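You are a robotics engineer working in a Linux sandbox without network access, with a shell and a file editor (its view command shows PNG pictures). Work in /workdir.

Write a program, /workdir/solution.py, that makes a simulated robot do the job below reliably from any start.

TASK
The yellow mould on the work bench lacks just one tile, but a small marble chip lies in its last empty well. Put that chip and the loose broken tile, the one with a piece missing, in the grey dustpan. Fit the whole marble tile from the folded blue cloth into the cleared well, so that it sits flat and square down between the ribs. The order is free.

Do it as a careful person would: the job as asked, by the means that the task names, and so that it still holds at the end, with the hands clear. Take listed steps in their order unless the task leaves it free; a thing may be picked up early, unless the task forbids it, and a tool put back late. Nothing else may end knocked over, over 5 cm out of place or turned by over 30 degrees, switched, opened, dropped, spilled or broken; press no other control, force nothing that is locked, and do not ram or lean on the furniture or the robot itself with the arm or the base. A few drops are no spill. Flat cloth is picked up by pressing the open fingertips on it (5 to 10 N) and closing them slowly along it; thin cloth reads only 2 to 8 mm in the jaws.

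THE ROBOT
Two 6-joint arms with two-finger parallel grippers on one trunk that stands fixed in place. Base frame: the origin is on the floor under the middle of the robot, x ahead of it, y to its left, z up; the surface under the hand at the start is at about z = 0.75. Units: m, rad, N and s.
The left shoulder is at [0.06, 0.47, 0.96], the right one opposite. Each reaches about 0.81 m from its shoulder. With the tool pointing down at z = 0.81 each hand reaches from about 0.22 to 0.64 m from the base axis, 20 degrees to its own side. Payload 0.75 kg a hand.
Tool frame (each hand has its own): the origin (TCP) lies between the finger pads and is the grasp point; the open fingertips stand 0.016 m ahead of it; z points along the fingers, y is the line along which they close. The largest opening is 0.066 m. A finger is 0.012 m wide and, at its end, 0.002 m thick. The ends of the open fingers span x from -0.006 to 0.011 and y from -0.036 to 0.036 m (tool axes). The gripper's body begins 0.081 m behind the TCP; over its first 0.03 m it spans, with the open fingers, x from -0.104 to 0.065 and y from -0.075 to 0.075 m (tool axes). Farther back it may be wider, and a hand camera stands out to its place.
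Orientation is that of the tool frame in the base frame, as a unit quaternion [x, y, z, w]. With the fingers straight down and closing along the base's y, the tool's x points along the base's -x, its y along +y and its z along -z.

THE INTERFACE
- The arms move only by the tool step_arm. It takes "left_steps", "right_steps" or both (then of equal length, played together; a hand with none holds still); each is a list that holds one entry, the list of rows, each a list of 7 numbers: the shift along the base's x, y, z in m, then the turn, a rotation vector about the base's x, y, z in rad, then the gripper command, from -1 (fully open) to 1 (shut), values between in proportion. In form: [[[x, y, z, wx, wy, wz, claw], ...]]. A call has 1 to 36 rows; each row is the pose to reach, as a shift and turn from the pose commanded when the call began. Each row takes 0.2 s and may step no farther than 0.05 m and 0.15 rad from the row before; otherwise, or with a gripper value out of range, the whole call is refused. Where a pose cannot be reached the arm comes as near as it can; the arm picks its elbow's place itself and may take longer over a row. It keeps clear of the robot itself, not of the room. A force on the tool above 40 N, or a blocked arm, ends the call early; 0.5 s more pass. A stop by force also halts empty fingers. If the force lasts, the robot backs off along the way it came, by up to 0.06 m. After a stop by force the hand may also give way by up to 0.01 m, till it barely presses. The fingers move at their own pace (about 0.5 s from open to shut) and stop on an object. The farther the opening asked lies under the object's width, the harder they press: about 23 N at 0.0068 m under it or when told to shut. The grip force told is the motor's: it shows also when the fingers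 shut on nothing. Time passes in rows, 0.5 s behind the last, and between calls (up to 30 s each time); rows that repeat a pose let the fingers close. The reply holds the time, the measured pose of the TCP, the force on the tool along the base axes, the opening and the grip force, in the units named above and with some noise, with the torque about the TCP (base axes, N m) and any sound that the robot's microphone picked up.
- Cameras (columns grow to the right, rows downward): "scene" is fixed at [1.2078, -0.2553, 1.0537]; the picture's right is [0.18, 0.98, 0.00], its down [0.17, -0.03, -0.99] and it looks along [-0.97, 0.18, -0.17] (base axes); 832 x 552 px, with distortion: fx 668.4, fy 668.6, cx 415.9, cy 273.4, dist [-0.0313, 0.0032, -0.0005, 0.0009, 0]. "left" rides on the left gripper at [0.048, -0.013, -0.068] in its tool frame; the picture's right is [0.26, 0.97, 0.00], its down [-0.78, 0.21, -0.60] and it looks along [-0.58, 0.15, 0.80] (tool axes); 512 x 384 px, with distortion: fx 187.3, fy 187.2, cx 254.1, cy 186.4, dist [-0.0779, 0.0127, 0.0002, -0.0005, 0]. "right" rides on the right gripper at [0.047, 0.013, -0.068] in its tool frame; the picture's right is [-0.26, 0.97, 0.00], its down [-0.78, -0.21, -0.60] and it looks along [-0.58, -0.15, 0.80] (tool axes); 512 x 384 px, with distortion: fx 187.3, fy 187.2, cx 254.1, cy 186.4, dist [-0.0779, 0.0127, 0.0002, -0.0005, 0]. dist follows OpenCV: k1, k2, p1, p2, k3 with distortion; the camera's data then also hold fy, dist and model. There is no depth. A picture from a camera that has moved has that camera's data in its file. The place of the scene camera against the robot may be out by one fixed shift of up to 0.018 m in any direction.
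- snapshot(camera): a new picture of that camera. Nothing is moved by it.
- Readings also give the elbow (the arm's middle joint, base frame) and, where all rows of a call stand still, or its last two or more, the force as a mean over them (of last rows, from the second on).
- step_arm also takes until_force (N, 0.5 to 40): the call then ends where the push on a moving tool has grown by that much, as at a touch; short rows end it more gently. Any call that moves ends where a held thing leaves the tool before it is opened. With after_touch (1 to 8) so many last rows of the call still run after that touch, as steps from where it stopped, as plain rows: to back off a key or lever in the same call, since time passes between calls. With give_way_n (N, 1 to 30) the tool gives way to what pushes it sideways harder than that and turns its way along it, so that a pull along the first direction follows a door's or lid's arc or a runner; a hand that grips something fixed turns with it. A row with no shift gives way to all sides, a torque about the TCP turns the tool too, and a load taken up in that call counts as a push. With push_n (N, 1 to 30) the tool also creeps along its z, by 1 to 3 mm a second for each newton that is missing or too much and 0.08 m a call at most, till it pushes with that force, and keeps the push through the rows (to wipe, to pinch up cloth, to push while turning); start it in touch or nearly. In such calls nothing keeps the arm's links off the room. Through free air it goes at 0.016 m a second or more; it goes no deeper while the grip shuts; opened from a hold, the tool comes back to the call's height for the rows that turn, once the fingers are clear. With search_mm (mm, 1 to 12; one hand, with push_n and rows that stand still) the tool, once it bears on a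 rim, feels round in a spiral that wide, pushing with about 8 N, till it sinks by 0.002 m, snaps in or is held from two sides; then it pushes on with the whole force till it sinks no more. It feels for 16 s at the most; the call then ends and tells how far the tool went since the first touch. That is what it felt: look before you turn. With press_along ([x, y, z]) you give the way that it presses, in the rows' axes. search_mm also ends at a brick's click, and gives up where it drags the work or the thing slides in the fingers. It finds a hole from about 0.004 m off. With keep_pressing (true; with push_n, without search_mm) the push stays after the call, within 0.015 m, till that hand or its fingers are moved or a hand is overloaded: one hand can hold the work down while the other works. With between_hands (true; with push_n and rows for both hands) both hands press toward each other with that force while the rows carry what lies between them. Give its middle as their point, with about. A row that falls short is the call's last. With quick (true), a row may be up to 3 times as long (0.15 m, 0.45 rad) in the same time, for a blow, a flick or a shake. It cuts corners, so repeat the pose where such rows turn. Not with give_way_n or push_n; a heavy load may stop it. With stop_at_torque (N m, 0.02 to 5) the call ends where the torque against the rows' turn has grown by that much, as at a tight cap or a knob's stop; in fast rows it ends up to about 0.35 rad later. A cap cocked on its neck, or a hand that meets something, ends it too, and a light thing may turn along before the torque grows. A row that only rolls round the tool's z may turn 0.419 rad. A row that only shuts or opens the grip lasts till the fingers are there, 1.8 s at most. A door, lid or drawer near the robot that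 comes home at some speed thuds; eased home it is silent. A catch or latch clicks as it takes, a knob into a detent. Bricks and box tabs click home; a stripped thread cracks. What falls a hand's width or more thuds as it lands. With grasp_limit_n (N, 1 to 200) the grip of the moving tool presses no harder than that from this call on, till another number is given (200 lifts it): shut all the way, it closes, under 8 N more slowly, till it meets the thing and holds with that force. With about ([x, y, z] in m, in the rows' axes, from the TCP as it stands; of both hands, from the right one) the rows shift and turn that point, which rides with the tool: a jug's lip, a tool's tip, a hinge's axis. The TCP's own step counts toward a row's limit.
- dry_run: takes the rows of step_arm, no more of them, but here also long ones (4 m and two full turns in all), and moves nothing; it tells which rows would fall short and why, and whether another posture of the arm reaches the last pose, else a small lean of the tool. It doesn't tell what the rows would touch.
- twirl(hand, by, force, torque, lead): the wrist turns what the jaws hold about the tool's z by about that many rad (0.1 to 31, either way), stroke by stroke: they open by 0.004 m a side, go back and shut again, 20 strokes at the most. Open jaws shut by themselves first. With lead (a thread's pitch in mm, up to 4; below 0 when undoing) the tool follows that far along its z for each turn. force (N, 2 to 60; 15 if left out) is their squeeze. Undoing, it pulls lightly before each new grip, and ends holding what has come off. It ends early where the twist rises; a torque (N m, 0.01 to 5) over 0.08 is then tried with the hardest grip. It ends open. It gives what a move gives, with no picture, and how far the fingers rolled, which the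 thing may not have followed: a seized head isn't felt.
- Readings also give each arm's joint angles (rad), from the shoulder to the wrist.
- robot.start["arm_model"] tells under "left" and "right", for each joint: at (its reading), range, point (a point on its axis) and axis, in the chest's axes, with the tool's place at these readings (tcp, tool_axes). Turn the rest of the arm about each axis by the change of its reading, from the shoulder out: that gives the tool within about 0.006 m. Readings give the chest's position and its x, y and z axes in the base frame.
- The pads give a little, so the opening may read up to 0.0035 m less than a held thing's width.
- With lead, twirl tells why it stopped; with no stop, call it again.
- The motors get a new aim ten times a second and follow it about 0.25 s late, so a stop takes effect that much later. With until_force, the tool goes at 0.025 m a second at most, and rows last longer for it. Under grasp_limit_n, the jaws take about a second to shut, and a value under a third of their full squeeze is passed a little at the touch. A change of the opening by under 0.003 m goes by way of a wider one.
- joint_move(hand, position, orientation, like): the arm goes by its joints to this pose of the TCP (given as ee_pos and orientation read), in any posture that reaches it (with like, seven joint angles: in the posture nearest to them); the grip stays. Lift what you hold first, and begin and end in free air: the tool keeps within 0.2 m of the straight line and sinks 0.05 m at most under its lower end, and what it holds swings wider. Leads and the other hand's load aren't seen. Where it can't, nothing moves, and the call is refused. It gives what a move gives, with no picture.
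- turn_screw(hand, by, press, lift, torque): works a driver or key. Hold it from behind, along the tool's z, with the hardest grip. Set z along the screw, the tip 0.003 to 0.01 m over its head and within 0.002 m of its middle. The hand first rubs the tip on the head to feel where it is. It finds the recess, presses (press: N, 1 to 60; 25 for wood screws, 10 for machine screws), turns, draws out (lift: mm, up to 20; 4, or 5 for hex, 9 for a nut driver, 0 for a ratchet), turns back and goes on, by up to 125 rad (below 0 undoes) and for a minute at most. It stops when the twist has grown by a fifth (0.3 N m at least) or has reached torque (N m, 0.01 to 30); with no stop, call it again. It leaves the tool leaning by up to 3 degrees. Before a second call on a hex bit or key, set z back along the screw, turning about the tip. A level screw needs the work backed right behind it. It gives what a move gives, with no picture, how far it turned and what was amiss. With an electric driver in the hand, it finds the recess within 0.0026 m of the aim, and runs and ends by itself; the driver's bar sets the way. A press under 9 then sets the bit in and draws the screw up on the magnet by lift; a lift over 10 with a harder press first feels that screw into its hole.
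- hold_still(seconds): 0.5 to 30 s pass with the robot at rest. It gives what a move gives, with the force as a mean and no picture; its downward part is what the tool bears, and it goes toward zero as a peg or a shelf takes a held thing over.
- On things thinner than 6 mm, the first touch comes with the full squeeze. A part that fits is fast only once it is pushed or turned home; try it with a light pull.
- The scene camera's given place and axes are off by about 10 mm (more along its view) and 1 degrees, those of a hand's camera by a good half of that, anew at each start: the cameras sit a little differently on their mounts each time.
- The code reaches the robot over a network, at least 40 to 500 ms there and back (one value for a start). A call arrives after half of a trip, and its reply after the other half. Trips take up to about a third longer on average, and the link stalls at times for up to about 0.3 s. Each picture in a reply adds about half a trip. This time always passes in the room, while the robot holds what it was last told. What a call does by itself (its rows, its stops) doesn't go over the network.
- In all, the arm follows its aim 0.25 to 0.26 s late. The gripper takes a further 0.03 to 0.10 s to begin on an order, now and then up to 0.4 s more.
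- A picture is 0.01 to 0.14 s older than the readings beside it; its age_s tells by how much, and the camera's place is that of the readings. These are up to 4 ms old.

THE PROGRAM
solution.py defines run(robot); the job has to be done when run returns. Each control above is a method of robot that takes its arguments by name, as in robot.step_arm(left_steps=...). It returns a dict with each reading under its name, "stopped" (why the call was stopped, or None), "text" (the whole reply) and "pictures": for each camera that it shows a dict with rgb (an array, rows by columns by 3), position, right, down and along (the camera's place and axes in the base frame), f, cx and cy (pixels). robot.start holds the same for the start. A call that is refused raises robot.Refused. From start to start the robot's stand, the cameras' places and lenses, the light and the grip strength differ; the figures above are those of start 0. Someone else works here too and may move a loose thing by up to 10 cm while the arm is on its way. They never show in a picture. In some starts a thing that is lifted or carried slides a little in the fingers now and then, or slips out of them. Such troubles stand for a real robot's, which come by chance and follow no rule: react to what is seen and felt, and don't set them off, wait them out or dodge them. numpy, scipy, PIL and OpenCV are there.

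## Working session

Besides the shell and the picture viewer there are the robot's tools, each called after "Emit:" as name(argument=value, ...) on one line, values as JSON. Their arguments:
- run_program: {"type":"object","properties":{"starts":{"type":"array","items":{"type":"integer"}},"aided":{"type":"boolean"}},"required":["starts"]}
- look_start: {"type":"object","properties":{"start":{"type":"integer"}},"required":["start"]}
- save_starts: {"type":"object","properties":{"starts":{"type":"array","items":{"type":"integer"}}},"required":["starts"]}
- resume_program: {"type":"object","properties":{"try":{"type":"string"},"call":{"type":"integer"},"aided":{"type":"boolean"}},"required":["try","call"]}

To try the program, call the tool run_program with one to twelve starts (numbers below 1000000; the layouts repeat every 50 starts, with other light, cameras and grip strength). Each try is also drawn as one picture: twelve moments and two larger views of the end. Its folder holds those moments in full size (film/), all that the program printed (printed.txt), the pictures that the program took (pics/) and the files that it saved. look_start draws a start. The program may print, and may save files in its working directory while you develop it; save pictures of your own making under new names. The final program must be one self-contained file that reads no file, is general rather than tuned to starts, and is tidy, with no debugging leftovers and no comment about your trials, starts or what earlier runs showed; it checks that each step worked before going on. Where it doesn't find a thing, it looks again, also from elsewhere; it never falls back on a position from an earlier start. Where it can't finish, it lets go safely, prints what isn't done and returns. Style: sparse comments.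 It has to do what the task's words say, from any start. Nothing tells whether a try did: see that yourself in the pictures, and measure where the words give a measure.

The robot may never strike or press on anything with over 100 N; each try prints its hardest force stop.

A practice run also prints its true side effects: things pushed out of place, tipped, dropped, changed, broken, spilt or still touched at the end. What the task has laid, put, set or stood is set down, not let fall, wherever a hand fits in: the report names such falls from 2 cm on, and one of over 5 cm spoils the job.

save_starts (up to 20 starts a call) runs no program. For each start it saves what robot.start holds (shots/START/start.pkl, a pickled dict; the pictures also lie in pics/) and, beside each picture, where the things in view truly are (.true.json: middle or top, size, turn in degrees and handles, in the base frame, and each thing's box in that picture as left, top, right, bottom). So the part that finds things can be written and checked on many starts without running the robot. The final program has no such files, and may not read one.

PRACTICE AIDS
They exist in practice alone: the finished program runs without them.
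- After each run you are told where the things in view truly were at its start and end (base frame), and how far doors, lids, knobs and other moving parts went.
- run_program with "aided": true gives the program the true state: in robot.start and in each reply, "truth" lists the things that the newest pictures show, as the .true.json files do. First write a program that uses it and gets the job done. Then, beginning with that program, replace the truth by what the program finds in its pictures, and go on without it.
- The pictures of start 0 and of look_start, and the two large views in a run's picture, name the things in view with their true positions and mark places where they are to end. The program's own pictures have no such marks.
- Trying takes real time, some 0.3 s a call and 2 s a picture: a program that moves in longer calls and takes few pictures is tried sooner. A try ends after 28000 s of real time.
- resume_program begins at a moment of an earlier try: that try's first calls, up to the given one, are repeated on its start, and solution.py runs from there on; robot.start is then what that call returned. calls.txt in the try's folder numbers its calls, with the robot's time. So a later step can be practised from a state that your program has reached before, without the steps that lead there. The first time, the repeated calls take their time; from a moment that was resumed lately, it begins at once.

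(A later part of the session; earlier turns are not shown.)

Emit:
run_program(starts=[28,29,30,31,32,33,34,35,36,37,38,39], aided=true)

```text
start 28: the program ran to its end; ended at 196 s after 118 calls; force stops 0; side effects: none; picture: runs/023_start28/film.png
truly, at the start (base frame, m): broken tile middle [0.345, 0.175, 0.753], turned -90.0 degrees; dustpan top [0.47, 0.28, 0.755], turned 0.0 degrees; marble chip middle [0.377, -0.032, 0.755], turned -90.0 degrees; marble tile middle [0.4, -0.41, 0.773], turned -90.0 degrees; first row third well top [0.377, -0.032, 0.753], turned 90.0 degrees; marble tile middle [0.377, 0.121, 0.756], turned 180.0 degrees; marble tile middle [0.377, -0.134, 0.756], turned -90.0 degrees; marble tile middle [0.428, 0.121, 0.756], turned 90.0 degrees; marble tile middle [0.377, -0.083, 0.756], turned -90.0 degrees; dustpan middle [0.432, 0.28, 0.782], turned 0.0 degrees; marble tile middle [0.377, 0.07, 0.756], turned 90.0 degrees; marble tile middle [0.428, -0.134, 0.756], turned -90.0 degrees; marble tile middle [0.48, 0.121, 0.756], turned 0.0 degrees; marble tile middle [0.429, 0.07, 0.756], turned 90.0 degrees; marble tile middle [0.429, -0.083, 0.756], turned -180.0 degrees; marble tile middle [0.48, 0.07, 0.756], turned 180.0 degrees
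truly, at the end (base frame, m): broken tile middle [0.493, 0.297, 0.757], turned -112.0 degrees; dustpan top [0.47, 0.28, 0.755], turned 0.0 degrees; marble chip middle [0.479, 0.232, 0.756], turned -16.0 degrees; marble tile middle [0.377, -0.033, 0.756], turned -90.0 degrees; first row third well top [0.378, -0.032, 0.753], turned 90.0 degrees; folded cleaning cloth middle [0.4, -0.441, 0.76], turned -90.0 degrees; dustpan middle [0.432, 0.28, 0.782], turned 0.0 degrees; marble tile middle [0.378, -0.134, 0.756], turned -90.0 degrees; marble tile middle [0.377, 0.121, 0.756], turned -180.0 degrees; marble tile middle [0.429, -0.134, 0.756], turned -90.0 degrees; kitchen scale tare button middle [0.584, -0.305, 0.769], slid to -0.0 (shut 0.0, open 0.002); marble tile middle [0.428, 0.121, 0.756], turned 90.0 degrees; marble tile middle [0.48, -0.134, 0.756], turned -180.0 degrees; marble tile middle [0.378, -0.083, 0.756], turned -90.0 degrees; marble tile middle [0.48, 0.121, 0.756], turned 0.0 degrees; marble tile middle [0.377, 0.07, 0.756], turned 90.0 degrees
truly, parts that move: kitchen scale tare button slides from 0 (shut) to 2 (open) mm: -0 at the start, -0 to -0 on the way, -0 at the end

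start 29: the program ran to its end; ended at 253 s after 146 calls; force stops 0; side effects: none; picture: runs/023_start29/film.png
truly, at the start (base frame, m): broken tile middle [0.295, 0.175, 0.753], turned -90.0 degrees; dustpan top [0.42, 0.28, 0.755], turned 0.0 degrees; marble chip middle [0.327, -0.032, 0.755], turned -90.0 degrees; marble tile middle [0.35, -0.41, 0.773], turned -90.0 degrees; first row third well top [0.327, -0.032, 0.753], turned 90.0 degrees; marble tile middle [0.327, -0.134, 0.756], turned -90.0 degrees; marble tile middle [0.327, -0.083, 0.756], turned -90.0 degrees; marble tile middle [0.378, -0.134, 0.756], turned -90.0 degrees; marble tile middle [0.379, -0.083, 0.756], turned 180.0 degrees; marble tile middle [0.43, -0.134, 0.756], turned 180.0 degrees; marble tile middle [0.378, -0.032, 0.756], turned -90.0 degrees; marble tile middle [0.429, -0.083, 0.756], turned -90.0 degrees; marble tile middle [0.327, 0.121, 0.756], turned 180.0 degrees; marble tile middle [0.327, 0.07, 0.756], turned 90.0 degrees; marble tile middle [0.429, -0.032, 0.756], turned -90.0 degrees; marble tile middle [0.328, 0.019, 0.756], turned -90.0 degrees
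truly, at the end (base frame, m): broken tile middle [0.441, 0.299, 0.757], turned -114.0 degrees; dustpan top [0.42, 0.28, 0.755], turned 0.0 degrees; marble chip middle [0.433, 0.228, 0.756], turned -21.0 degrees; marble tile middle [0.328, -0.032, 0.756], turned -90.0 degrees; first row third well top [0.328, -0.032, 0.753], turned 90.0 degrees; folded cleaning cloth middle [0.35, -0.44, 0.76], turned -90.0 degrees; dustpan middle [0.382, 0.28, 0.782], turned 0.0 degrees; kitchen scale tare button middle [0.534, -0.305, 0.769], slid to -0.0 (shut 0.0, open 0.002); marble tile middle [0.328, -0.134, 0.756], turned -90.0 degrees; marble tile middle [0.379, -0.134, 0.756], turned -90.0 degrees; marble tile middle [0.328, 0.121, 0.756], turned 180.0 degrees; marble tile middle [0.43, -0.134, 0.756], turned 180.0 degrees; marble tile middle [0.379, 0.121, 0.756], turned 90.0 degrees; marble tile middle [0.43, 0.121, 0.756], turned 0.0 degrees; marble tile middle [0.481, -0.134, 0.756], turned 180.0 degrees; marble tile middle [0.328, -0.083, 0.756], turned -90.0 degrees
truly, parts that move: kitchen scale tare button slides from 0 (shut) to 2 (open) mm: -0 at the start, -0 to -0 on the way, -0 at the end
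tile: the tile is not to be seen
tile: the tile is not to be seen

start 30: the program ran to its end; ended at 206 s after 120 calls; force stops 0; side effects: none; picture: runs/023_start30/film.png
truly, at the start (base frame, m): broken tile middle [0.395, 0.175, 0.753], turned -90.0 degrees; dustpan top [0.52, 0.28, 0.755], turned 0.0 degrees; marble chip middle [0.427, -0.032, 0.755], turned -90.0 degrees; marble tile middle [0.45, -0.41, 0.773], turned -90.0 degrees; first row third well top [0.427, -0.032, 0.753], turned 90.0 degrees; marble tile middle [0.427, 0.121, 0.756], turned 180.0 degrees; marble tile middle [0.427, 0.07, 0.756], turned 90.0 degrees; marble tile middle [0.478, 0.121, 0.756], turned 90.0 degrees; marble tile middle [0.427, 0.019, 0.756], turned -90.0 degrees; marble tile middle [0.479, 0.07, 0.756], turned 90.0 degrees; marble tile middle [0.478, 0.019, 0.756], turned 180.0 degrees; marble tile middle [0.53, 0.121, 0.756], turned 0.0 degrees; marble tile middle [0.53, 0.07, 0.756], turned 180.0 degrees; marble tile middle [0.478, -0.032, 0.756], turned -90.0 degrees; marble tile middle [0.53, 0.019, 0.756], turned 0.0 degrees; dustpan middle [0.482, 0.28, 0.782], turned 0.0 degrees
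truly, at the end (base frame, m): broken tile middle [0.542, 0.294, 0.757], turned -110.0 degrees; dustpan top [0.52, 0.28, 0.755], turned 0.0 degrees; marble chip middle [0.528, 0.232, 0.756], turned -11.0 degrees; marble tile middle [0.428, -0.032, 0.756], turned -90.0 degrees; first row third well top [0.428, -0.032, 0.753], turned 90.0 degrees; folded cleaning cloth middle [0.45, -0.44, 0.76], turned -90.0 degrees; dustpan middle [0.482, 0.28, 0.782], turned 0.0 degrees; marble tile middle [0.428, -0.134, 0.756], turned -90.0 degrees; marble tile middle [0.428, 0.121, 0.756], turned -180.0 degrees; marble tile middle [0.479, -0.134, 0.756], turned -90.0 degrees; marble tile middle [0.479, 0.121, 0.756], turned 90.0 degrees; kitchen scale tare button middle [0.634, -0.305, 0.769], slid to -0.0 (shut 0.0, open 0.002); marble tile middle [0.428, -0.083, 0.756], turned -90.0 degrees; marble tile middle [0.53, -0.134, 0.756], turned -180.0 degrees; marble tile middle [0.479, -0.083, 0.756], turned -180.0 degrees; marble tile middle [0.427, 0.07, 0.756], turned 90.0 degrees
truly, parts that move: kitchen scale tare button slides from 0 (shut) to 2 (open) mm: -0 at the start, -0 to -0 on the way, -0 at the end

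start 31: the program ran to its end; ended at 199 s after 118 calls; force stops 0; side effects: none; picture: runs/023_start31/film.png
truly, at the start (base frame, m): broken tile middle [0.345, 0.125, 0.753], turned -90.0 degrees; dustpan top [0.47, 0.23, 0.755], turned 0.0 degrees; marble chip middle [0.377, -0.082, 0.755], turned -90.0 degrees; marble tile middle [0.4, -0.46, 0.773], turned -90.0 degrees; first row third well top [0.377, -0.082, 0.753], turned 90.0 degrees; marble tile middle [0.377, -0.184, 0.756], turned -90.0 degrees; marble tile middle [0.428, -0.184, 0.756], turned -90.0 degrees; marble tile middle [0.377, -0.133, 0.756], turned -90.0 degrees; marble tile middle [0.428, -0.133, 0.756], turned 180.0 degrees; marble tile middle [0.48, -0.184, 0.756], turned 180.0 degrees; marble tile middle [0.479, -0.133, 0.756], turned -90.0 degrees; marble tile middle [0.428, -0.082, 0.756], turned -90.0 degrees; marble tile middle [0.53, -0.184, 0.756], turned 180.0 degrees; marble tile middle [0.479, -0.082, 0.756], turned -90.0 degrees; marble tile middle [0.377, -0.031, 0.756], turned -90.0 degrees; marble tile middle [0.531, -0.133, 0.756], turned 90.0 degrees
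truly, at the end (base frame, m): broken tile middle [0.488, 0.245, 0.757], turned -117.0 degrees; dustpan top [0.47, 0.231, 0.755], turned 0.0 degrees; marble chip middle [0.475, 0.183, 0.756], turned -20.0 degrees; marble tile middle [0.377, -0.078, 0.756], turned -91.0 degrees; first row third well top [0.377, -0.078, 0.753], turned 89.0 degrees; folded cleaning cloth middle [0.4, -0.49, 0.76], turned -90.0 degrees; marble tile middle [0.376, -0.18, 0.756], turned -91.0 degrees; dustpan middle [0.432, 0.231, 0.782], turned 0.0 degrees; marble tile middle [0.427, -0.18, 0.756], turned -91.0 degrees; marble tile middle [0.478, -0.182, 0.756], turned 179.0 degrees; marble tile middle [0.376, -0.13, 0.756], turned -91.0 degrees; marble tile middle [0.427, -0.13, 0.756], turned 179.0 degrees; kitchen scale tare button middle [0.584, -0.355, 0.769], slid to -0.0 (shut 0.0, open 0.002); marble tile middle [0.529, -0.182, 0.756], turned 179.0 degrees; marble tile middle [0.479, -0.131, 0.756], turned -91.0 degrees; marble tile middle [0.428, -0.079, 0.756], turned -91.0 degrees
truly, parts that move: kitchen scale tare button slides from 0 (shut) to 2 (open) mm: -0 at the start, -0 to -0 on the way, -0 at the end

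start 32: the program ran to its end; ended at 179 s after 100 calls; force stops 0; side effects: none; picture: runs/023_start32/film.png
truly, at the start (base frame, m): broken tile middle [0.345, 0.175, 0.753], turned -90.0 degrees; dustpan top [0.47, 0.28, 0.755], turned 0.0 degrees; marble chip middle [0.377, -0.032, 0.755], turned -90.0 degrees; marble tile middle [0.4, -0.41, 0.773], turned -90.0 degrees; first row third well top [0.377, -0.032, 0.753], turned 90.0 degrees; marble tile middle [0.377, 0.121, 0.756], turned 180.0 degrees; marble tile middle [0.377, -0.083, 0.756], turned -90.0 degrees; marble tile middle [0.377, 0.07, 0.756], turned 90.0 degrees; marble tile middle [0.377, -0.134, 0.756], turned -90.0 degrees; marble tile middle [0.378, 0.019, 0.756], turned -90.0 degrees; marble tile middle [0.429, -0.083, 0.756], turned 180.0 degrees; marble tile middle [0.428, 0.121, 0.756], turned 90.0 degrees; marble tile middle [0.428, -0.134, 0.756], turned -90.0 degrees; marble tile middle [0.429, 0.07, 0.756], turned 90.0 degrees; marble tile middle [0.428, -0.032, 0.756], turned -90.0 degrees; marble tile middle [0.428, 0.019, 0.756], turned 180.0 degrees
truly, at the end (base frame, m): broken tile middle [0.489, 0.3, 0.757], turned -109.0 degrees; dustpan top [0.47, 0.28, 0.755], turned 0.0 degrees; marble chip middle [0.48, 0.231, 0.756], turned -18.0 degrees; marble tile middle [0.377, -0.033, 0.756], turned -90.0 degrees; first row third well top [0.377, -0.032, 0.753], turned 90.0 degrees; folded cleaning cloth middle [0.4, -0.44, 0.76], turned -90.0 degrees; dustpan middle [0.432, 0.28, 0.782], turned 0.0 degrees; marble tile middle [0.377, -0.134, 0.756], turned -90.0 degrees; marble tile middle [0.428, -0.134, 0.756], turned -90.0 degrees;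 kitchen scale tare button middle [0.584, -0.305, 0.769], slid to -0.0 (shut 0.0, open 0.002); marble tile middle [0.377, 0.121, 0.756], turned 180.0 degrees; marble tile middle [0.48, -0.134, 0.756], turned 180.0 degrees; marble tile middle [0.428, 0.121, 0.756], turned 90.0 degrees; marble tile middle [0.377, -0.083, 0.756], turned -90.0 degrees; marble tile middle [0.429, -0.083, 0.756], turned 180.0 degrees; marble tile middle [0.48, 0.121, 0.756], turned 0.0 degrees
truly, parts that move: kitchen scale tare button slides from 0 (shut) to 2 (open) mm: -0 at the start, -0 to -0 on the way, -0 at the end

start 33: the program ran to its end; ended at 239 s after 134 calls; force stops 0; side effects: none; picture: runs/023_start33/film.png
truly, at the start (base frame, m): broken tile middle [0.395, 0.175, 0.753], turned -90.0 degrees; dustpan top [0.52, 0.28, 0.755], turned 0.0 degrees; marble chip middle [0.427, -0.032, 0.755], turned -90.0 degrees; marble tile middle [0.45, -0.41, 0.773], turned -90.0 degrees; first row third well top [0.427, -0.032, 0.753], turned 90.0 degrees; marble tile middle [0.427, -0.134, 0.756], turned -90.0 degrees; marble tile middle [0.427, -0.083, 0.756], turned -90.0 degrees; marble tile middle [0.478, -0.134, 0.756], turned -90.0 degrees; marble tile middle [0.479, -0.083, 0.756], turned -180.0 degrees; marble tile middle [0.427, 0.121, 0.756], turned 180.0 degrees; marble tile middle [0.478, -0.032, 0.756], turned -90.0 degrees; marble tile middle [0.427, 0.07, 0.756], turned 90.0 degrees; marble tile middle [0.427, 0.019, 0.756], turned -90.0 degrees; marble tile middle [0.53, -0.134, 0.756], turned 180.0 degrees; marble tile middle [0.529, -0.083, 0.756], turned -90.0 degrees; marble tile middle [0.478, 0.019, 0.756], turned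 180.0 degrees
truly, at the end (base frame, m): broken tile middle [0.541, 0.301, 0.757], turned -110.0 degrees; dustpan top [0.52, 0.28, 0.755], turned 0.0 degrees; marble chip middle [0.528, 0.233, 0.756], turned -9.0 degrees; marble tile middle [0.427, -0.032, 0.756], turned -90.0 degrees; first row third well top [0.428, -0.032, 0.753], turned 90.0 degrees; folded cleaning cloth middle [0.45, -0.44, 0.76], turned -90.0 degrees; dustpan middle [0.482, 0.28, 0.782], turned 0.0 degrees; marble tile middle [0.428, -0.134, 0.756], turned -90.0 degrees; marble tile middle [0.428, 0.121, 0.756], turned 180.0 degrees; marble tile middle [0.479, -0.134, 0.756], turned -90.0 degrees; marble tile middle [0.479, 0.121, 0.756], turned 90.0 degrees; marble tile middle [0.428, -0.083, 0.756], turned -90.0 degrees; kitchen scale tare button middle [0.634, -0.305, 0.769], slid to -0.0 (shut 0.0, open 0.002); marble tile middle [0.53, -0.134, 0.756], turned 180.0 degrees; marble tile middle [0.479, -0.083, 0.756], turned 180.0 degrees; marble tile middle [0.428, 0.07, 0.756], turned 90.0 degrees
truly, parts that move: kitchen scale tare button slides from 0 (shut) to 2 (open) mm: -0 at the start, -0 to -0 on the way, -0 at the end

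start 34: the program ran to its end; ended at 225 s after 142 calls; force stops 0; side effects: none; picture: runs/023_start34/film.png
truly, at the start (base frame, m): broken tile middle [0.345, 0.125, 0.753], turned -90.0 degrees; dustpan top [0.47, 0.23, 0.755], turned 0.0 degrees; marble chip middle [0.377, -0.082, 0.755], turned -90.0 degrees; marble tile middle [0.4, -0.46, 0.773], turned -90.0 degrees; first row third well top [0.377, -0.082, 0.753], turned 90.0 degrees; marble tile middle [0.377, -0.184, 0.756], turned -90.0 degrees; marble tile middle [0.428, -0.184, 0.756], turned -90.0 degrees; marble tile middle [0.377, -0.133, 0.756], turned -90.0 degrees; marble tile middle [0.428, -0.133, 0.756], turned 180.0 degrees; marble tile middle [0.48, -0.184, 0.756], turned 180.0 degrees; marble tile middle [0.479, -0.133, 0.756], turned -90.0 degrees; marble tile middle [0.428, -0.082, 0.756], turned -90.0 degrees; marble tile middle [0.377, 0.071, 0.756], turned 180.0 degrees; marble tile middle [0.53, -0.184, 0.756], turned 180.0 degrees; marble tile middle [0.479, -0.082, 0.756], turned -90.0 degrees; marble tile middle [0.377, -0.031, 0.756], turned -90.0 degrees
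truly, at the end (base frame, m): broken tile middle [0.489, 0.245, 0.757], turned -118.0 degrees; dustpan top [0.47, 0.229, 0.755], turned 0.0 degrees; marble chip middle [0.479, 0.179, 0.756], turned -18.0 degrees; marble tile middle [0.378, -0.082, 0.756], turned -90.0 degrees; first row third well top [0.377, -0.082, 0.753], turned 90.0 degrees; folded cleaning cloth middle [0.4, -0.49, 0.76], turned -90.0 degrees; marble tile middle [0.377, -0.184, 0.756], turned -90.0 degrees; dustpan middle [0.432, 0.229, 0.782], turned 0.0 degrees; marble tile middle [0.428, -0.184, 0.756], turned -90.0 degrees; marble tile middle [0.48, -0.184, 0.756], turned 180.0 degrees; marble tile middle [0.377, -0.133, 0.756], turned -90.0 degrees; kitchen scale tare button middle [0.584, -0.355, 0.769], slid to -0.0 (shut 0.0, open 0.002); marble tile middle [0.428, -0.133, 0.756], turned 180.0 degrees; marble tile middle [0.53, -0.184, 0.756], turned 180.0 degrees; marble tile middle [0.479, -0.133, 0.756], turned -90.0 degrees; marble tile middle [0.428, -0.082, 0.756], turned -90.0 degrees
truly, parts that move: kitchen scale tare button slides from 0 (shut) to 2 (open) mm: -0 at the start, -0 to -0 on the way, -0 at the end
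chip: the left arm stopped: stopped in row 12 (left hand): the held thing left the tool; the commanded pose is

start 35: the program ran to its end; ended at 182 s after 115 calls; force stops 0; side effects: none; picture: runs/023_start35/film.png
truly, at the start (base frame, m): broken tile middle [0.345, 0.175, 0.753], turned -90.0 degrees; dustpan top [0.47, 0.28, 0.755], turned 0.0 degrees; marble chip middle [0.377, -0.032, 0.755], turned -90.0 degrees; marble tile middle [0.4, -0.41, 0.773], turned -90.0 degrees; first row third well top [0.377, -0.032, 0.753], turned 90.0 degrees; marble tile middle [0.377, 0.121, 0.756], turned 180.0 degrees; marble tile middle [0.428, 0.121, 0.756], turned 90.0 degrees; marble tile middle [0.377, 0.07, 0.756], turned 90.0 degrees; marble tile middle [0.48, 0.121, 0.756], turned 0.0 degrees; marble tile middle [0.377, -0.134, 0.756], turned -90.0 degrees; marble tile middle [0.429, 0.07, 0.756], turned 90.0 degrees; marble tile middle [0.428, -0.134, 0.756], turned -90.0 degrees; dustpan middle [0.432, 0.28, 0.782], turned 0.0 degrees; marble tile middle [0.377, -0.083, 0.756], turned -90.0 degrees; marble tile middle [0.48, 0.07, 0.756], turned 180.0 degrees; marble tile middle [0.429, -0.083, 0.756], turned -180.0 degrees
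truly, at the end (base frame, m): broken tile middle [0.489, 0.296, 0.757], turned -113.0 degrees; dustpan top [0.47, 0.28, 0.755], turned 0.0 degrees; marble chip middle [0.484, 0.229, 0.756], turned -10.0 degrees; marble tile middle [0.377, -0.033, 0.756], turned -90.0 degrees; first row third well top [0.378, -0.032, 0.753], turned 90.0 degrees; folded cleaning cloth middle [0.4, -0.44, 0.76], turned -90.0 degrees; dustpan middle [0.432, 0.28, 0.782], turned 0.0 degrees; marble tile middle [0.378, -0.134, 0.756], turned -90.0 degrees; marble tile middle [0.429, -0.134, 0.756], turned -90.0 degrees; kitchen scale tare button middle [0.584, -0.305, 0.769], slid to -0.0 (shut 0.0, open 0.002); marble tile middle [0.377, 0.121, 0.756], turned -180.0 degrees; marble tile middle [0.428, 0.121, 0.756], turned 90.0 degrees; marble tile middle [0.48, -0.134, 0.756], turned -180.0 degrees; marble tile middle [0.378, -0.083, 0.756], turned -90.0 degrees; marble tile middle [0.48, 0.121, 0.756], turned 0.0 degrees; marble tile middle [0.429, -0.083, 0.756], turned -180.0 degrees
truly, parts that move: kitchen scale tare button slides from 0 (shut) to 2 (open) mm: -0 at the start, -0 to -0 on the way, -0 at the end

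start 36: the program ran to its end; ended at 184 s after 105 calls; force stops 0; side effects: none; picture: runs/023_start36/film.png
truly, at the start (base frame, m): broken tile middle [0.395, 0.175, 0.753], turned -90.0 degrees; dustpan top [0.52, 0.28, 0.755], turned 0.0 degrees; marble chip middle [0.427, -0.032, 0.755], turned -90.0 degrees; marble tile middle [0.45, -0.41, 0.773], turned -90.0 degrees; first row third well top [0.427, -0.032, 0.753], turned 90.0 degrees; marble tile middle [0.427, -0.134, 0.756], turned -90.0 degrees; marble tile middle [0.427, -0.083, 0.756], turned -90.0 degrees; marble tile middle [0.478, -0.134, 0.756], turned -90.0 degrees; marble tile middle [0.479, -0.083, 0.756], turned 180.0 degrees; marble tile middle [0.428, 0.019, 0.756], turned -90.0 degrees; marble tile middle [0.478, -0.032, 0.756], turned -90.0 degrees; marble tile middle [0.53, -0.134, 0.756], turned 180.0 degrees; marble tile middle [0.529, -0.083, 0.756], turned -90.0 degrees; marble tile middle [0.478, 0.019, 0.756], turned 180.0 degrees; marble tile middle [0.427, 0.07, 0.756], turned 90.0 degrees; marble tile middle [0.529, -0.032, 0.756], turned -90.0 degrees
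truly, at the end (base frame, m): broken tile middle [0.54, 0.299, 0.757], turned -110.0 degrees; dustpan top [0.52, 0.28, 0.755], turned 0.0 degrees; marble chip middle [0.53, 0.232, 0.756], turned -12.0 degrees; marble tile middle [0.428, -0.032, 0.756], turned -90.0 degrees; first row third well top [0.427, -0.032, 0.753], turned 90.0 degrees; folded cleaning cloth middle [0.45, -0.44, 0.76], turned -90.0 degrees; dustpan middle [0.482, 0.28, 0.782], turned 0.0 degrees; marble tile middle [0.427, -0.134, 0.756], turned -90.0 degrees; marble tile middle [0.427, 0.121, 0.756], turned 180.0 degrees; marble tile middle [0.478, -0.134, 0.756], turned -90.0 degrees; marble tile middle [0.478, 0.121, 0.756], turned 90.0 degrees; marble tile middle [0.427, -0.083, 0.756], turned -90.0 degrees; marble tile middle [0.53, -0.134, 0.756], turned 180.0 degrees; kitchen scale tare button middle [0.634, -0.305, 0.769], slid to -0.0 (shut 0.0, open 0.002); marble tile middle [0.427, 0.07, 0.756], turned 90.0 degrees; marble tile middle [0.479, -0.083, 0.756], turned 180.0 degrees
truly, parts that move: kitchen scale tare button slides from 0 (shut) to 2 (open) mm: -0 at the start, -0 to -0 on the way, -0 at the end

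start 37: the program ran to its end; ended at 222 s after 115 calls; force stops 0; side effects: none; picture: runs/023_start37/film.png
truly, at the start (base frame, m): broken tile middle [0.345, 0.125, 0.753], turned -90.0 degrees; dustpan top [0.47, 0.23, 0.755], turned 0.0 degrees; marble chip middle [0.377, -0.082, 0.755], turned -90.0 degrees; marble tile middle [0.4, -0.46, 0.773], turned -90.0 degrees; first row third well top [0.377, -0.082, 0.753], turned 90.0 degrees; marble tile middle [0.377, 0.071, 0.756], turned 180.0 degrees; marble tile middle [0.428, 0.071, 0.756], turned 90.0 degrees; dustpan middle [0.432, 0.23, 0.782], turned 0.0 degrees; marble tile middle [0.48, 0.071, 0.756], turned 0.0 degrees; marble tile middle [0.377, 0.02, 0.756], turned 90.0 degrees; marble tile middle [0.429, 0.02, 0.756], turned 90.0 degrees; marble tile middle [0.48, 0.02, 0.756], turned 180.0 degrees; marble tile middle [0.53, 0.071, 0.756], turned 180.0 degrees; marble tile middle [0.377, -0.031, 0.756], turned -90.0 degrees; marble tile middle [0.428, -0.031, 0.756], turned 180.0 degrees; marble tile middle [0.531, 0.02, 0.756], turned -90.0 degrees
truly, at the end (base frame, m): broken tile middle [0.488, 0.244, 0.757], turned -117.0 degrees; dustpan top [0.469, 0.227, 0.755], turned 0.0 degrees; marble chip middle [0.475, 0.178, 0.756], turned -24.0 degrees; marble tile middle [0.379, -0.082, 0.756], turned -90.0 degrees; first row third well top [0.379, -0.082, 0.753], turned 90.0 degrees; folded cleaning cloth middle [0.4, -0.491, 0.76], turned -90.0 degrees; dustpan middle [0.431, 0.227, 0.782], turned 0.0 degrees; marble tile middle [0.379, -0.184, 0.756], turned -90.0 degrees; marble tile middle [0.43, -0.184, 0.756], turned -90.0 degrees; marble tile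 middle [0.481, -0.184, 0.756], turned -180.0 degrees; kitchen scale tare button middle [0.584, -0.355, 0.769], slid to -0.0 (shut 0.0, open 0.002); marble tile middle [0.379, -0.133, 0.756], turned -90.0 degrees; marble tile middle [0.43, -0.133, 0.756], turned 180.0 degrees; marble tile middle [0.532, -0.184, 0.756], turned 180.0 degrees; marble tile middle [0.481, -0.133, 0.756], turned -90.0 degrees; marble tile middle [0.379, 0.071, 0.756], turned -180.0 degrees
truly, parts that move: kitchen scale tare button slides from 0 (shut) to 2 (open) mm: -0 at the start, -0 to -0 on the way, -0 at the end

start 38: the program ran to its end; ended at 207 s after 128 calls; force stops 0; side effects: none; picture: runs/023_start38/film.png
truly, at the start (base frame, m): broken tile middle [0.345, 0.175, 0.753], turned -90.0 degrees; dustpan top [0.47, 0.28, 0.755], turned 0.0 degrees; marble chip middle [0.377, -0.032, 0.755], turned -90.0 degrees; marble tile middle [0.4, -0.41, 0.773], turned -90.0 degrees; first row third well top [0.377, -0.032, 0.753], turned 90.0 degrees; marble tile middle [0.377, 0.121, 0.756], turned 180.0 degrees; marble tile middle [0.377, 0.07, 0.756], turned 90.0 degrees; marble tile middle [0.428, 0.121, 0.756], turned 90.0 degrees; marble tile middle [0.429, 0.07, 0.756], turned 90.0 degrees; marble tile middle [0.378, 0.019, 0.756], turned -90.0 degrees; marble tile middle [0.377, -0.134, 0.756], turned -90.0 degrees; marble tile middle [0.377, -0.083, 0.756], turned -90.0 degrees; marble tile middle [0.428, 0.019, 0.756], turned 180.0 degrees; marble tile middle [0.428, -0.134, 0.756], turned -90.0 degrees; marble tile middle [0.48, 0.121, 0.756], turned 0.0 degrees; marble tile middle [0.429, -0.083, 0.756], turned 180.0 degrees
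truly, at the end (base frame, m): broken tile middle [0.491, 0.295, 0.757], turned -112.0 degrees; dustpan top [0.47, 0.28, 0.755], turned 0.0 degrees; marble chip middle [0.481, 0.229, 0.756], turned -16.0 degrees; marble tile middle [0.378, -0.036, 0.756], turned -89.0 degrees; first row third well top [0.378, -0.036, 0.753], turned 91.0 degrees; folded cleaning cloth middle [0.4, -0.441, 0.76], turned -90.0 degrees; dustpan middle [0.432, 0.28, 0.782], turned 0.0 degrees; marble tile middle [0.379, -0.138, 0.756], turned -89.0 degrees; marble tile middle [0.377, 0.117, 0.756], turned -179.0 degrees; marble tile middle [0.43, -0.137, 0.756], turned -89.0 degrees; kitchen scale tare button middle [0.584, -0.305, 0.769], slid to -0.0 (shut 0.0, open 0.002); marble tile middle [0.428, 0.118, 0.756], turned 91.0 degrees; marble tile middle [0.481, -0.137, 0.756], turned -179.0 degrees; marble tile middle [0.479, 0.118, 0.756], turned 1.0 degrees; marble tile middle [0.378, -0.088, 0.756], turned -89.0 degrees; marble tile middle [0.377, 0.066, 0.756], turned 91.0 degrees
truly, parts that move: kitchen scale tare button slides from 0 (shut) to 2 (open) mm: -0 at the start, -0 to -0 on the way, -0 at the end
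tile: the right arm stopped: stopped in row 3 (right hand): the held thing left the tool; the commanded pose i

start 39: the program ran to its end; ended at 186 s after 113 calls; force stops 0; side effects: none; picture: runs/023_start39/film.png
truly, at the start (base frame, m): broken tile middle [0.345, 0.125, 0.753], turned -90.0 degrees; dustpan top [0.47, 0.23, 0.755], turned 0.0 degrees; marble chip middle [0.377, -0.082, 0.755], turned -90.0 degrees; marble tile middle [0.4, -0.46, 0.773], turned -90.0 degrees; first row third well top [0.377, -0.082, 0.753], turned 90.0 degrees; marble tile middle [0.377, 0.071, 0.756], turned 180.0 degrees; marble tile middle [0.428, 0.071, 0.756], turned 90.0 degrees; marble tile middle [0.377, 0.02, 0.756], turned 90.0 degrees; marble tile middle [0.429, 0.02, 0.756], turned 90.0 degrees; marble tile middle [0.48, 0.071, 0.756], turned 0.0 degrees; marble tile middle [0.377, -0.031, 0.756], turned -90.0 degrees; marble tile middle [0.377, -0.184, 0.756], turned -90.0 degrees; dustpan middle [0.432, 0.23, 0.782], turned 0.0 degrees; marble tile middle [0.48, 0.02, 0.756], turned 180.0 degrees; marble tile middle [0.428, -0.184, 0.756], turned -90.0 degrees; marble tile middle [0.428, -0.031, 0.756], turned 180.0 degrees
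truly, at the end (base frame, m): broken tile middle [0.494, 0.242, 0.757], turned -118.0 degrees; dustpan top [0.47, 0.23, 0.755], turned 0.0 degrees; marble chip middle [0.476, 0.183, 0.756], turned -22.0 degrees; marble tile middle [0.377, -0.083, 0.756], turned -90.0 degrees; first row third well top [0.378, -0.083, 0.753], turned 90.0 degrees; folded cleaning cloth middle [0.4, -0.49, 0.76], turned -90.0 degrees; dustpan middle [0.432, 0.23, 0.782], turned 0.0 degrees; marble tile middle [0.378, -0.184, 0.756], turned -90.0 degrees; marble tile middle [0.429, -0.184, 0.756], turned -90.0 degrees; marble tile middle [0.48, -0.184, 0.756], turned -180.0 degrees; marble tile middle [0.378, -0.133, 0.756], turned -90.0 degrees; kitchen scale tare button middle [0.584, -0.355, 0.769], slid to -0.0 (shut 0.0, open 0.002); marble tile middle [0.429, -0.133, 0.756], turned -180.0 degrees; marble tile middle [0.531, -0.184, 0.756], turned -180.0 degrees; marble tile middle [0.48, -0.133, 0.756], turned -90.0 degrees; marble tile middle [0.429, -0.082, 0.756], turned -90.0 degrees
truly, parts that move: kitchen scale tare button slides from 0 (shut) to 2 (open) mm: -0 at the start, -0 to -0 on the way, -0 at the end
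```

```bash
cd /workdir && ls && wc -l src/* && cat runs/023_start29/trace.txt | head -80
```

```text
build.py
dev
dv.py
exp2.py
exp3.py
exp_head.py
kin.py
main.py
montage.py
pics
runs
shots
solution.py
src
src_v1
src_v2
start0
stub.py
t1.py
t10.py
t11.py
t12.py
t13.py
t14.py
t15.py
t16.py
t17.py
t18.py
t19.py
t2.py
t20.py
t21.py
t22.py
t23.py
t24.py
t25.py
t26.py
t27.py
t28.py
t29.py
t3.py
t30.py
t31.py
t32.py
t33.py
t34.py
t35.py
t36.py
t4.py
t40.py
t41.py
t42.py
t43.py
t44.py
t45.py
t46.py
t47.py
t5.py
t6.py
t7.py
t8.py
t9.py
tmp
truths.py
vis.py
  130 src/a_geometry.py
  129 src/b_view.py
   85 src/c_mould.py
  263 src/d_hand.py
  282 src/e_things.py
   93 src/f_grasp.py
   95 src/g_tile.py
  330 src/h_job.py
 1407 total
[7] locate broken tile [-163.9  185.5   -8. ] 1477 False tilt [0. 0.]
      true [-159.5  181.5   -5. ] -90.0 0
[8] pick broken tile w 46.8
[11] locate broken tile [-17.5 311.5  -3. ] 1668 False tilt [0. 0.]
      true [-13.5 305.5  -1. ] -114.0 0
[13] locate chip [-127.7  -25.2   -5. ] 59 False tilt [0. 0.]
      true [-127.5  -25.5   -3. ] -90.0 0
[14] pick chip w 7.3
[17] locate chip [-23.1 234.8  -3. ] 74 False tilt [0. 0.]
      true [-21.5 234.5  -2. ] -21.0 0
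tile: the tile is not to be seen
   at [ -50.1 -548.7  180.4] w 66.0
tile: the tile is not to be seen
   at [ -52.8 -548.8  179.4] w 66.0
[39] locate tile [-104.  -402.2   12. ] 2345 False tilt [0. 0.]
[41] find [  23.7 -377.    18.3] yaw -0.2 tilt [0.2 0.1]
[41] find [  23.7 -377.    18.3] yaw -0.2 tilt [0.3 0.1]
[41] pick tile w 46.8
[42] find [-0.3 -1.3 16.4] yaw 0.4 tilt [-0.4  0. ]
[43] find [-0.2  1.3 12.2] yaw -0.2 tilt [-0.8 -0.3]
[44] find [-0.1  0.1  3.9] yaw -0.0 tilt [6.9 0.3]
[46] nudge done
[47] find [0.5 0.  1.2] yaw -0.1 tilt [0.1 0.2]
```

```bash
cd /workdir && cat src/a_geometry.py src/b_view.py src/c_mould.py
```

```text
"""Clear the mould's last well, bin the scrap and fit the whole tile.

The mould's grid serves as a calibration target: it tells where the hand
cameras truly are. Every grasp and the fit itself are steered by those cameras.
"""
from itertools import product

import cv2
import numpy as np
from numpy.linalg import inv, norm
from scipy.ndimage import gaussian_filter1d, map_coordinates
from scipy.optimize import least_squares, minimize
from scipy.spatial.transform import Rotation

# Sizes of the things (m). The mould's frame lies in the plane of its rib tops.
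PITCH, CELLS, WELL, RIM = 0.051, 6, 0.049, 0.010
RIB_HEIGHT, WELL_DEPTH = 0.008, 0.005
TILE, THICK = 0.048, 0.006
BENCH_GUESS = 0.75

# The gripper, in its tool frame. A finger's outline has y counted from its pad.
OPEN = 0.066
TIP = np.array([0.003, 0.0, 0.016])
FINGER = np.array([[0.01176, 0.011, -0.005], [0.00815, 0.00022, 0.01647],
                   [-0.00181, -0.00011, 0.01553], [-0.01516, 0.00357, -0.02]])
JOINTS = [0, 1, 3, 4, 5, 6]
# With a straighter elbow the joints' friction alone reads as a force near the robot's limit.
ELBOW_BEND = 0.95


class Trouble(Exception):
    pass


class OutOfReach(Trouble):
    pass


def rot(vector):
    return cv2.Rodrigues(np.array(vector, float))[0]


def rotvec(matrix):
    return Rotation.from_matrix(matrix[:3, :3]).as_rotvec()


def pose(turn=np.eye(3), place=(0, 0, 0)):
    T = np.eye(4)
    T[:3, :3], T[:3, 3] = turn, place
    return T


def shift(x=0.0, y=0.0, z=0.0):
    return pose(place=(x, y, z))


def level(place, yaw):
    return pose(rot([0, 0, yaw]), place)


def twist(d):
    return pose(rot(d[3:]), d[:3])


def untwist(T):
    return np.r_[T[:3, 3], rotvec(T)]


def apply(T, points):
    return np.asarray(points, float) @ T[:3, :3].T + T[:3, 3]


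def between(A, B, t):
    turn = rot(t * rotvec(B[:3, :3] @ A[:3, :3].T)) @ A[:3, :3]
    return pose(turn, A[:3, 3] + t * (B[:3, 3] - A[:3, 3]))


def yaw_of(T):
    return np.arctan2(T[1, 0], T[0, 0])


def wrap(angle, period=2 * np.pi):
    return (angle + period / 2) % period - period / 2


def pointing_down(tip, yaw=0.0, lean=0.0):
    """Tool pose with its fingertips at `tip`; they lean toward the heading `yaw`."""
    turn = rot([0, 0, yaw]) @ rot([0, -lean, 0]) @ np.diag([-1.0, 1.0, -1.0])
    return pose(turn, np.asarray(tip) - turn @ TIP)


class Chain:
    """Kinematics of one arm, as its motors tell them."""

    def __init__(self, start, side):
        model = start["arm_model"][side]
        chest = pose(Rotation.from_matrix(np.array(start["chest axes"]).T).as_matrix(), start["chest position"])
        axes = np.array(model["axis"])[JOINTS] @ chest[:3, :3].T
        self.axes = axes / norm(axes, axis=1)[:, None]
        self.points = apply(chest, np.array(model["point"])[JOINTS])
        self.zero = np.array(model["at"])[JOINTS]
        self.limits = np.array(model["range"])[JOINTS]
        self.home = chest @ pose(Rotation.from_matrix(np.array(model["tool_axes"]).T).as_matrix(), model["tcp"])
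        tool, _, points = self.links(np.array([0, 0, ELBOW_BEND, 0, 0, 0]))
        self.wrist, self.stretch = apply(inv(tool), points[4]), norm(points[4] - points[1])

    def links(self, q):
        R, p, axes, points = np.eye(3), np.zeros(3), [], []
        for axis, point, angle in zip(self.axes, self.points, q - self.zero):
            axes.append(R @ axis)
            points.append(R @ point + p)
            R = R @ rot(axis * angle)
            p = points[-1] - R @ point
        return pose(R, p) @ self.home, np.array(axes), np.array(points)

    def forward(self, q):
        return self.links(q)[0]

    def inverse(self, goal, q):
        """Joint angles near q that give the pose, or None."""
        q = np.array(q, float)
        for _ in range(40):
            T, axes, points = self.links(q)
            error = np.r_[goal[:3, 3] - T[:3, 3], rotvec(goal[:3, :3] @ T[:3, :3].T)]
            if np.abs(error).max() < 1e-6:
                return q
            J = np.vstack([np.cross(axes, T[:3, 3] - points).T, axes.T])
            step = np.linalg.solve(J.T @ J + 1e-6 * np.eye(6), J.T @ error)
            q = np.clip(q + step * min(1.0, 0.3 / np.abs(step).max()), *self.limits.T)
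        return None


class View:
    """One picture; `T` is the best estimate of where its camera stood."""

    def __init__(self, picture):
        self.rgb = np.asarray(picture["rgb"], np.float32)
        self.focal = np.array([picture["f"], picture.get("fy", picture["f"])])
        self.centre = np.array([picture["cx"], picture["cy"]])
        self.dist = np.array(picture.get("dist", np.zeros(5)), float)
        axes = np.array([picture["right"], picture["down"], picture["along"]]).T
        self.told = pose(Rotation.from_matrix(axes).as_matrix(), picture["position"])
        self.T = self.told
        self.clear = np.ones(self.rgb.shape[:2], np.float32)

    def pixel(self, Q):
        z = np.maximum(Q[..., 2], 1e-4)
        x, y = Q[..., 0] / z, Q[..., 1] / z
        r2 = np.minimum(x * x + y * y, 30.0)
        k1, k2, p1, p2, k3 = self.dist
        gain = 1 + r2 * (k1 + r2 * (k2 + r2 * k3))
        u = np.stack([x * gain + 2 * p1 * x * y + p2 * (r2 + 2 * x * x),
                      y * gain + p1 * (r2 + 2 * y * y) + 2 * p2 * x * y], -1)
        return np.clip(u * self.focal + self.centre, -1e4, 1e4)

    def project(self, points):
        return self.pixel(apply(inv(self.T), points))

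    def sees(self, u):
        return map_coordinates(self.clear, [u[..., 1], u[..., 0]], order=1) > 0.99

    def lines(self, X, points, directions):
        """Pixels and picture normals of points on the lines of a model at X (camera frame)."""
        u = self.pixel(apply(X, points))
        d = self.pixel(apply(X, points + 1e-4 * directions)) - u
        d /= norm(d, axis=1)[:, None] + 1e-12
        return u, np.c_[-d[:, 1], d[:, 0]]

    def align(self, X, points, found, normals, weights, scale, prior):
        """Robust fit of X to the lines found. Gives X, residuals and the information matrix."""
        X0, spread = prior
        for _ in range(4):
            u = self.pixel(apply(X, points))
            residual = ((found - u) * normals).sum(1)
            J = np.stack([((self.pixel(apply(X @ twist(e), points)) - u) * normals).sum(1) / 1e-5
                          for e in 1e-5 * np.eye(6)], 1)
            JW = J.T * (weights / (1 + (residual / scale) ** 2) ** 2)
            info = JW @ J
            X = X @ twist(np.linalg.solve(info + np.diag(spread ** -2.0),
                                          JW @ residual + untwist(inv(X) @ X0) / spread ** 2))
        return X, ((found - self.pixel(apply(X, points))) * normals).sum(1), info


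class Plan:
    """A picture redrawn as seen from straight above the plane z = 0 of `frame`."""

    def __init__(self, view, frame, half, step):
        self.frame, self.step = frame, step
        self.count = np.round(np.broadcast_to(half, 2) / step).astype(int)
        self.x, self.y = np.meshgrid(*[np.arange(-n, n + 1) * step for n in self.count], indexing="ij")
        self.points = apply(frame, np.stack([self.x, self.y, np.zeros_like(self.x)], -1))
        u = view.project(self.points).astype(np.float32)
        self.rgb = cv2.remap(view.rgb, u[..., 0], u[..., 1], cv2.INTER_LINEAR)
        self.seen = cv2.remap(view.clear, u[..., 0], u[..., 1], cv2.INTER_LINEAR) > 0.99

    def place(self, row, column):
        local = np.stack([row - self.count[0], column - self.count[1], np.zeros_like(row)], -1)
        return apply(self.frame, local * self.step)


def sample(image, u):
    return map_coordinates(image, [u[..., 1], u[..., 0]], order=1, mode="nearest")


def profiles(image, u, normals, offsets):
    along = np.c_[normals[:, 1], -normals[:, 0]]
    path = u[:, None] + offsets[None, :, None] * normals[:, None]
    return sum(sample(image, path + k * along[:, None]) for k in (-1, 0, 1)) / 3


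def peaks(response, offsets):
    k = np.clip(response.argmax(1), 1, len(offsets) - 2)
    a, b, c = (response[np.arange(len(k)), k + d] for d in (-1, 0, 1))
    fine = np.clip(0.5 * (a - c) / np.minimum(a - 2 * b + c, -1e-6), -1, 1)
    return offsets[k] + fine * (offsets[1] - offsets[0]), np.where((b >= a) & (b >= c), b, 0.0)


def finger_lines(width):
    """Points along the outlines of both fingers; their picture normals point outward."""
    points, directions = [], []
    for side in (1, -1):
        corners = (FINGER + [0, width / 2, 0]) * [1, side, 1]
        for k, ts in enumerate((np.linspace(0, 0.88, 12), np.linspace(0.2, 0.8, 7), np.linspace(0.08, 1, 16))):
            edge = corners[k + 1] - corners[k]
            points.append(corners[k] + ts[:, None] * edge)
            directions.append(np.tile(side * edge / norm(edge), (len(ts), 1)))
    return np.vstack(points), np.vstack(directions)


def find_mount(views, nominal, width):
    """Where the camera sits on the hand, from the fingers' outline in the mean of some pictures."""
    view = views[0]
    grey = np.mean([v.rgb.mean(2) for v in views], 0)
    soft = cv2.GaussianBlur(np.log(grey + 20), (0, 0), 1.5)
    points, directions = finger_lines(width)
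    normals = view.lines(inv(nominal), points, directions)[1]
    grid = np.mgrid[-0.024:0.0241:0.0015, -0.015:0.0151:0.0015, -0.018:0.0181:0.003].reshape(3, -1).T
    u = view.pixel(apply(inv(nominal), points[None] - grid[:, None]))
    contrast = np.minimum(sample(soft, u + 3 * normals) - sample(soft, u - 3 * normals), 0.8)
    X = inv(shift(*grid[contrast.mean(1).argmax()]) @ nominal)
    prior = inv(nominal), np.array([0.04] * 3 + [0.012] * 3)
    for reach in (6, 4, 2, 2):
        u, normals = view.lines(X, points, directions)
        offsets = np.arange(-reach, reach + 0.01, 0.25)
        offset, step = peaks(4 * gaussian_filter1d(profiles(grey, u, normals, offsets), 3, order=1), offsets)
        X, residual, _ = view.align(X, points, u + offset[:, None] * normals, normals, step > 3, reach / 3, prior)
    return inv(X) if np.mean((step > 3) & (np.abs(residual) < 0.7)) > 0.7 else None


def mask_fingers(view, mount, width):
    outline = np.vstack([[[0.027, 0.075, -0.045], [0.023, 0.042, -0.03], [0.0138, 0.017, -0.017]],
                         FINGER, [[-0.027, 0.005, -0.05], [-0.03, 0.004, -0.08], [0.0, 0.06, -0.075]]])
    ts = np.linspace(0, 1, 8, endpoint=False)[:, None]
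    outline = np.vstack([a + ts * (b - a) for a, b in zip(outline, np.roll(outline, -1, 0))])
    hidden = np.zeros(view.clear.shape, np.uint8)
    for side in (1, -1):
        u = view.pixel(apply(inv(mount), (outline + [0, width / 2, 0]) * [1, side, 1]))
        cv2.fillPoly(hidden, [np.round(u).astype(np.int32)], 1)
    view.clear = 1 - cv2.dilate(hidden, np.ones((5, 5), np.uint8)).astype(np.float32)


def grid_lines(offsets, along):
    points, directions = [], []
    for offset in offsets:
        for axis in (0, 1):
            p = np.zeros((len(along), 3))
            p[:, axis], p[:, 1 - axis] = offset, along
            points.append(p)
            directions.append(np.tile(np.eye(3)[1 - axis], (len(along), 1)))
    return np.vstack(points), np.vstack(directions)


CENTRES = (np.arange(CELLS) - (CELLS - 1) / 2) * PITCH
INNER = CENTRES[-1] + WELL / 2
RIBS = grid_lines(CENTRES[1:] - PITCH / 2, (CENTRES[:, None] + np.linspace(-0.02, 0.02, 9)).ravel())
RIMS = grid_lines([-INNER - RIM / 2, INNER + RIM / 2], np.linspace(-INNER, INNER, 30))


def fit_ribs(view, X, reaches):
    """Refine the mould's pose in the camera frame. Gives it, the ribs' count and the information."""
    warm = view.rgb[..., 0] - 0.6 * view.rgb[..., 2]
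    points, directions = RIBS
    prior = X, np.array([0.05] * 3 + [0.2] * 3)
    rows = np.arange(len(points))
    eye = inv(X)[:3, 3]
    steep = eye[2] > 0.4 * norm(points - eye, axis=1)
    for reach in reaches:
        u, normals = view.lines(X, points, directions)
        beside = view.pixel(apply(X, points + 0.001 * np.cross(directions, [0, 0, 1])))
        size = np.abs(((beside - u) * normals).sum(1))
        offsets = np.arange(-reach - 5, reach + 5.01, 0.5)
        profile = gaussian_filter1d(profiles(warm, u, normals, offsets), 1.4)
        gap = np.clip(np.round(3 + 2.6 * size), 4, 10).astype(int)[:, None]
        middle = np.arange(10, len(offsets) - 10)[None]
        before, after = profile[rows[:, None], middle - gap], profile[rows[:, None], middle + gap]
        ridge = profile[:, 10:-10] - (before + after) / 2
        offset, height = peaks(ridge, offsets[10:-10])
        height -= np.abs(before - after)[rows, ridge.argmax(1)] / 2
        found = u + offset[:, None] * normals
        good = view.sees(found + 3 * normals) & view.sees(found - 3 * normals) & (height > 8) & (size > 0.15) & steep
        weights = good * np.minimum(height / 25, 1)
        X, residual, info = view.align(X, points, found, normals, weights, max(0.6, reach / 2.5), prior)
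    count = np.sum(good & (np.abs(residual) < 0.7))
    return X, count if count > 0.7 * good.sum() else 0, info


def rim_contrast(view, X):
    """How much more orange the rim's supposed place is than what lies beside it."""
    points, directions = RIMS
    across = 0.016 * np.cross(directions, [0, 0, 1])
    spots = [view.pixel(apply(X, points + k * across)) for k in (0, -1, 1)]
    on, a, b = (sample(view.rgb[..., 0] - view.rgb[..., 2], u) for u in spots)
    seen = view.sees(spots[0])
    return np.clip(on - np.maximum(a, b), -40, 40)[seen].sum() / max(seen.sum(), 15)


def find_mould(view, height):
    """Search the whole bench. Gives the mould's pose in the camera frame, or None."""
    step = 0.004
    plan = Plan(view, shift(0.55, 0, height), (0.5, 0.75), step)
    orange = np.clip(plan.rgb[..., 0] - plan.rgb[..., 2], -20, 110) * plan.seen
    orange = cv2.GaussianBlur(orange, (0, 0), 2)
    x, y = np.mgrid[-56:57, -56:57] * step
    guesses = []
    for yaw in np.radians(np.arange(-44, 45, 4)):
        c, s = np.cos(yaw), np.sin(yaw)
        out = np.maximum(np.abs(c * x + s * y), np.abs(c * y - s * x)) - INNER
        rim, near = (out > 0) & (out < RIM), (out > -0.035) & (out < 0)
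        far = (out > RIM) & (out < 0.03)
        shape = rim / rim.sum() - 0.75 * near / near.sum() - 0.25 * far / far.sum()
        score = cv2.filter2D(orange, -1, shape.astype(np.float32), borderType=cv2.BORDER_CONSTANT)
        guesses.append((score.max(), level(plan.points.reshape(-1, 3)[score.argmax()], yaw)))
    guesses.sort(key=lambda g: -g[0])
    rng = np.random.default_rng(0)
    for attempt in range(24):
        X = inv(view.T) @ guesses[attempt % 3][1] @ twist(rng.normal(0, [0.006] * 3 + [0.04] * 3) * (attempt > 0))
        X, count, _ = fit_ribs(view, X, (10, 8, 6, 4, 3, 2))
        if count < 80:
            continue
        steps = [X @ shift(i * PITCH, j * PITCH) for i in (-1, 0, 1) for j in (-1, 0, 1)]
        X, count, _ = fit_ribs(view, max(steps, key=lambda Y: rim_contrast(view, Y)), (3, 2))
        if count >= 80 and rim_contrast(view, X) > 12:
            return X
    return None
```

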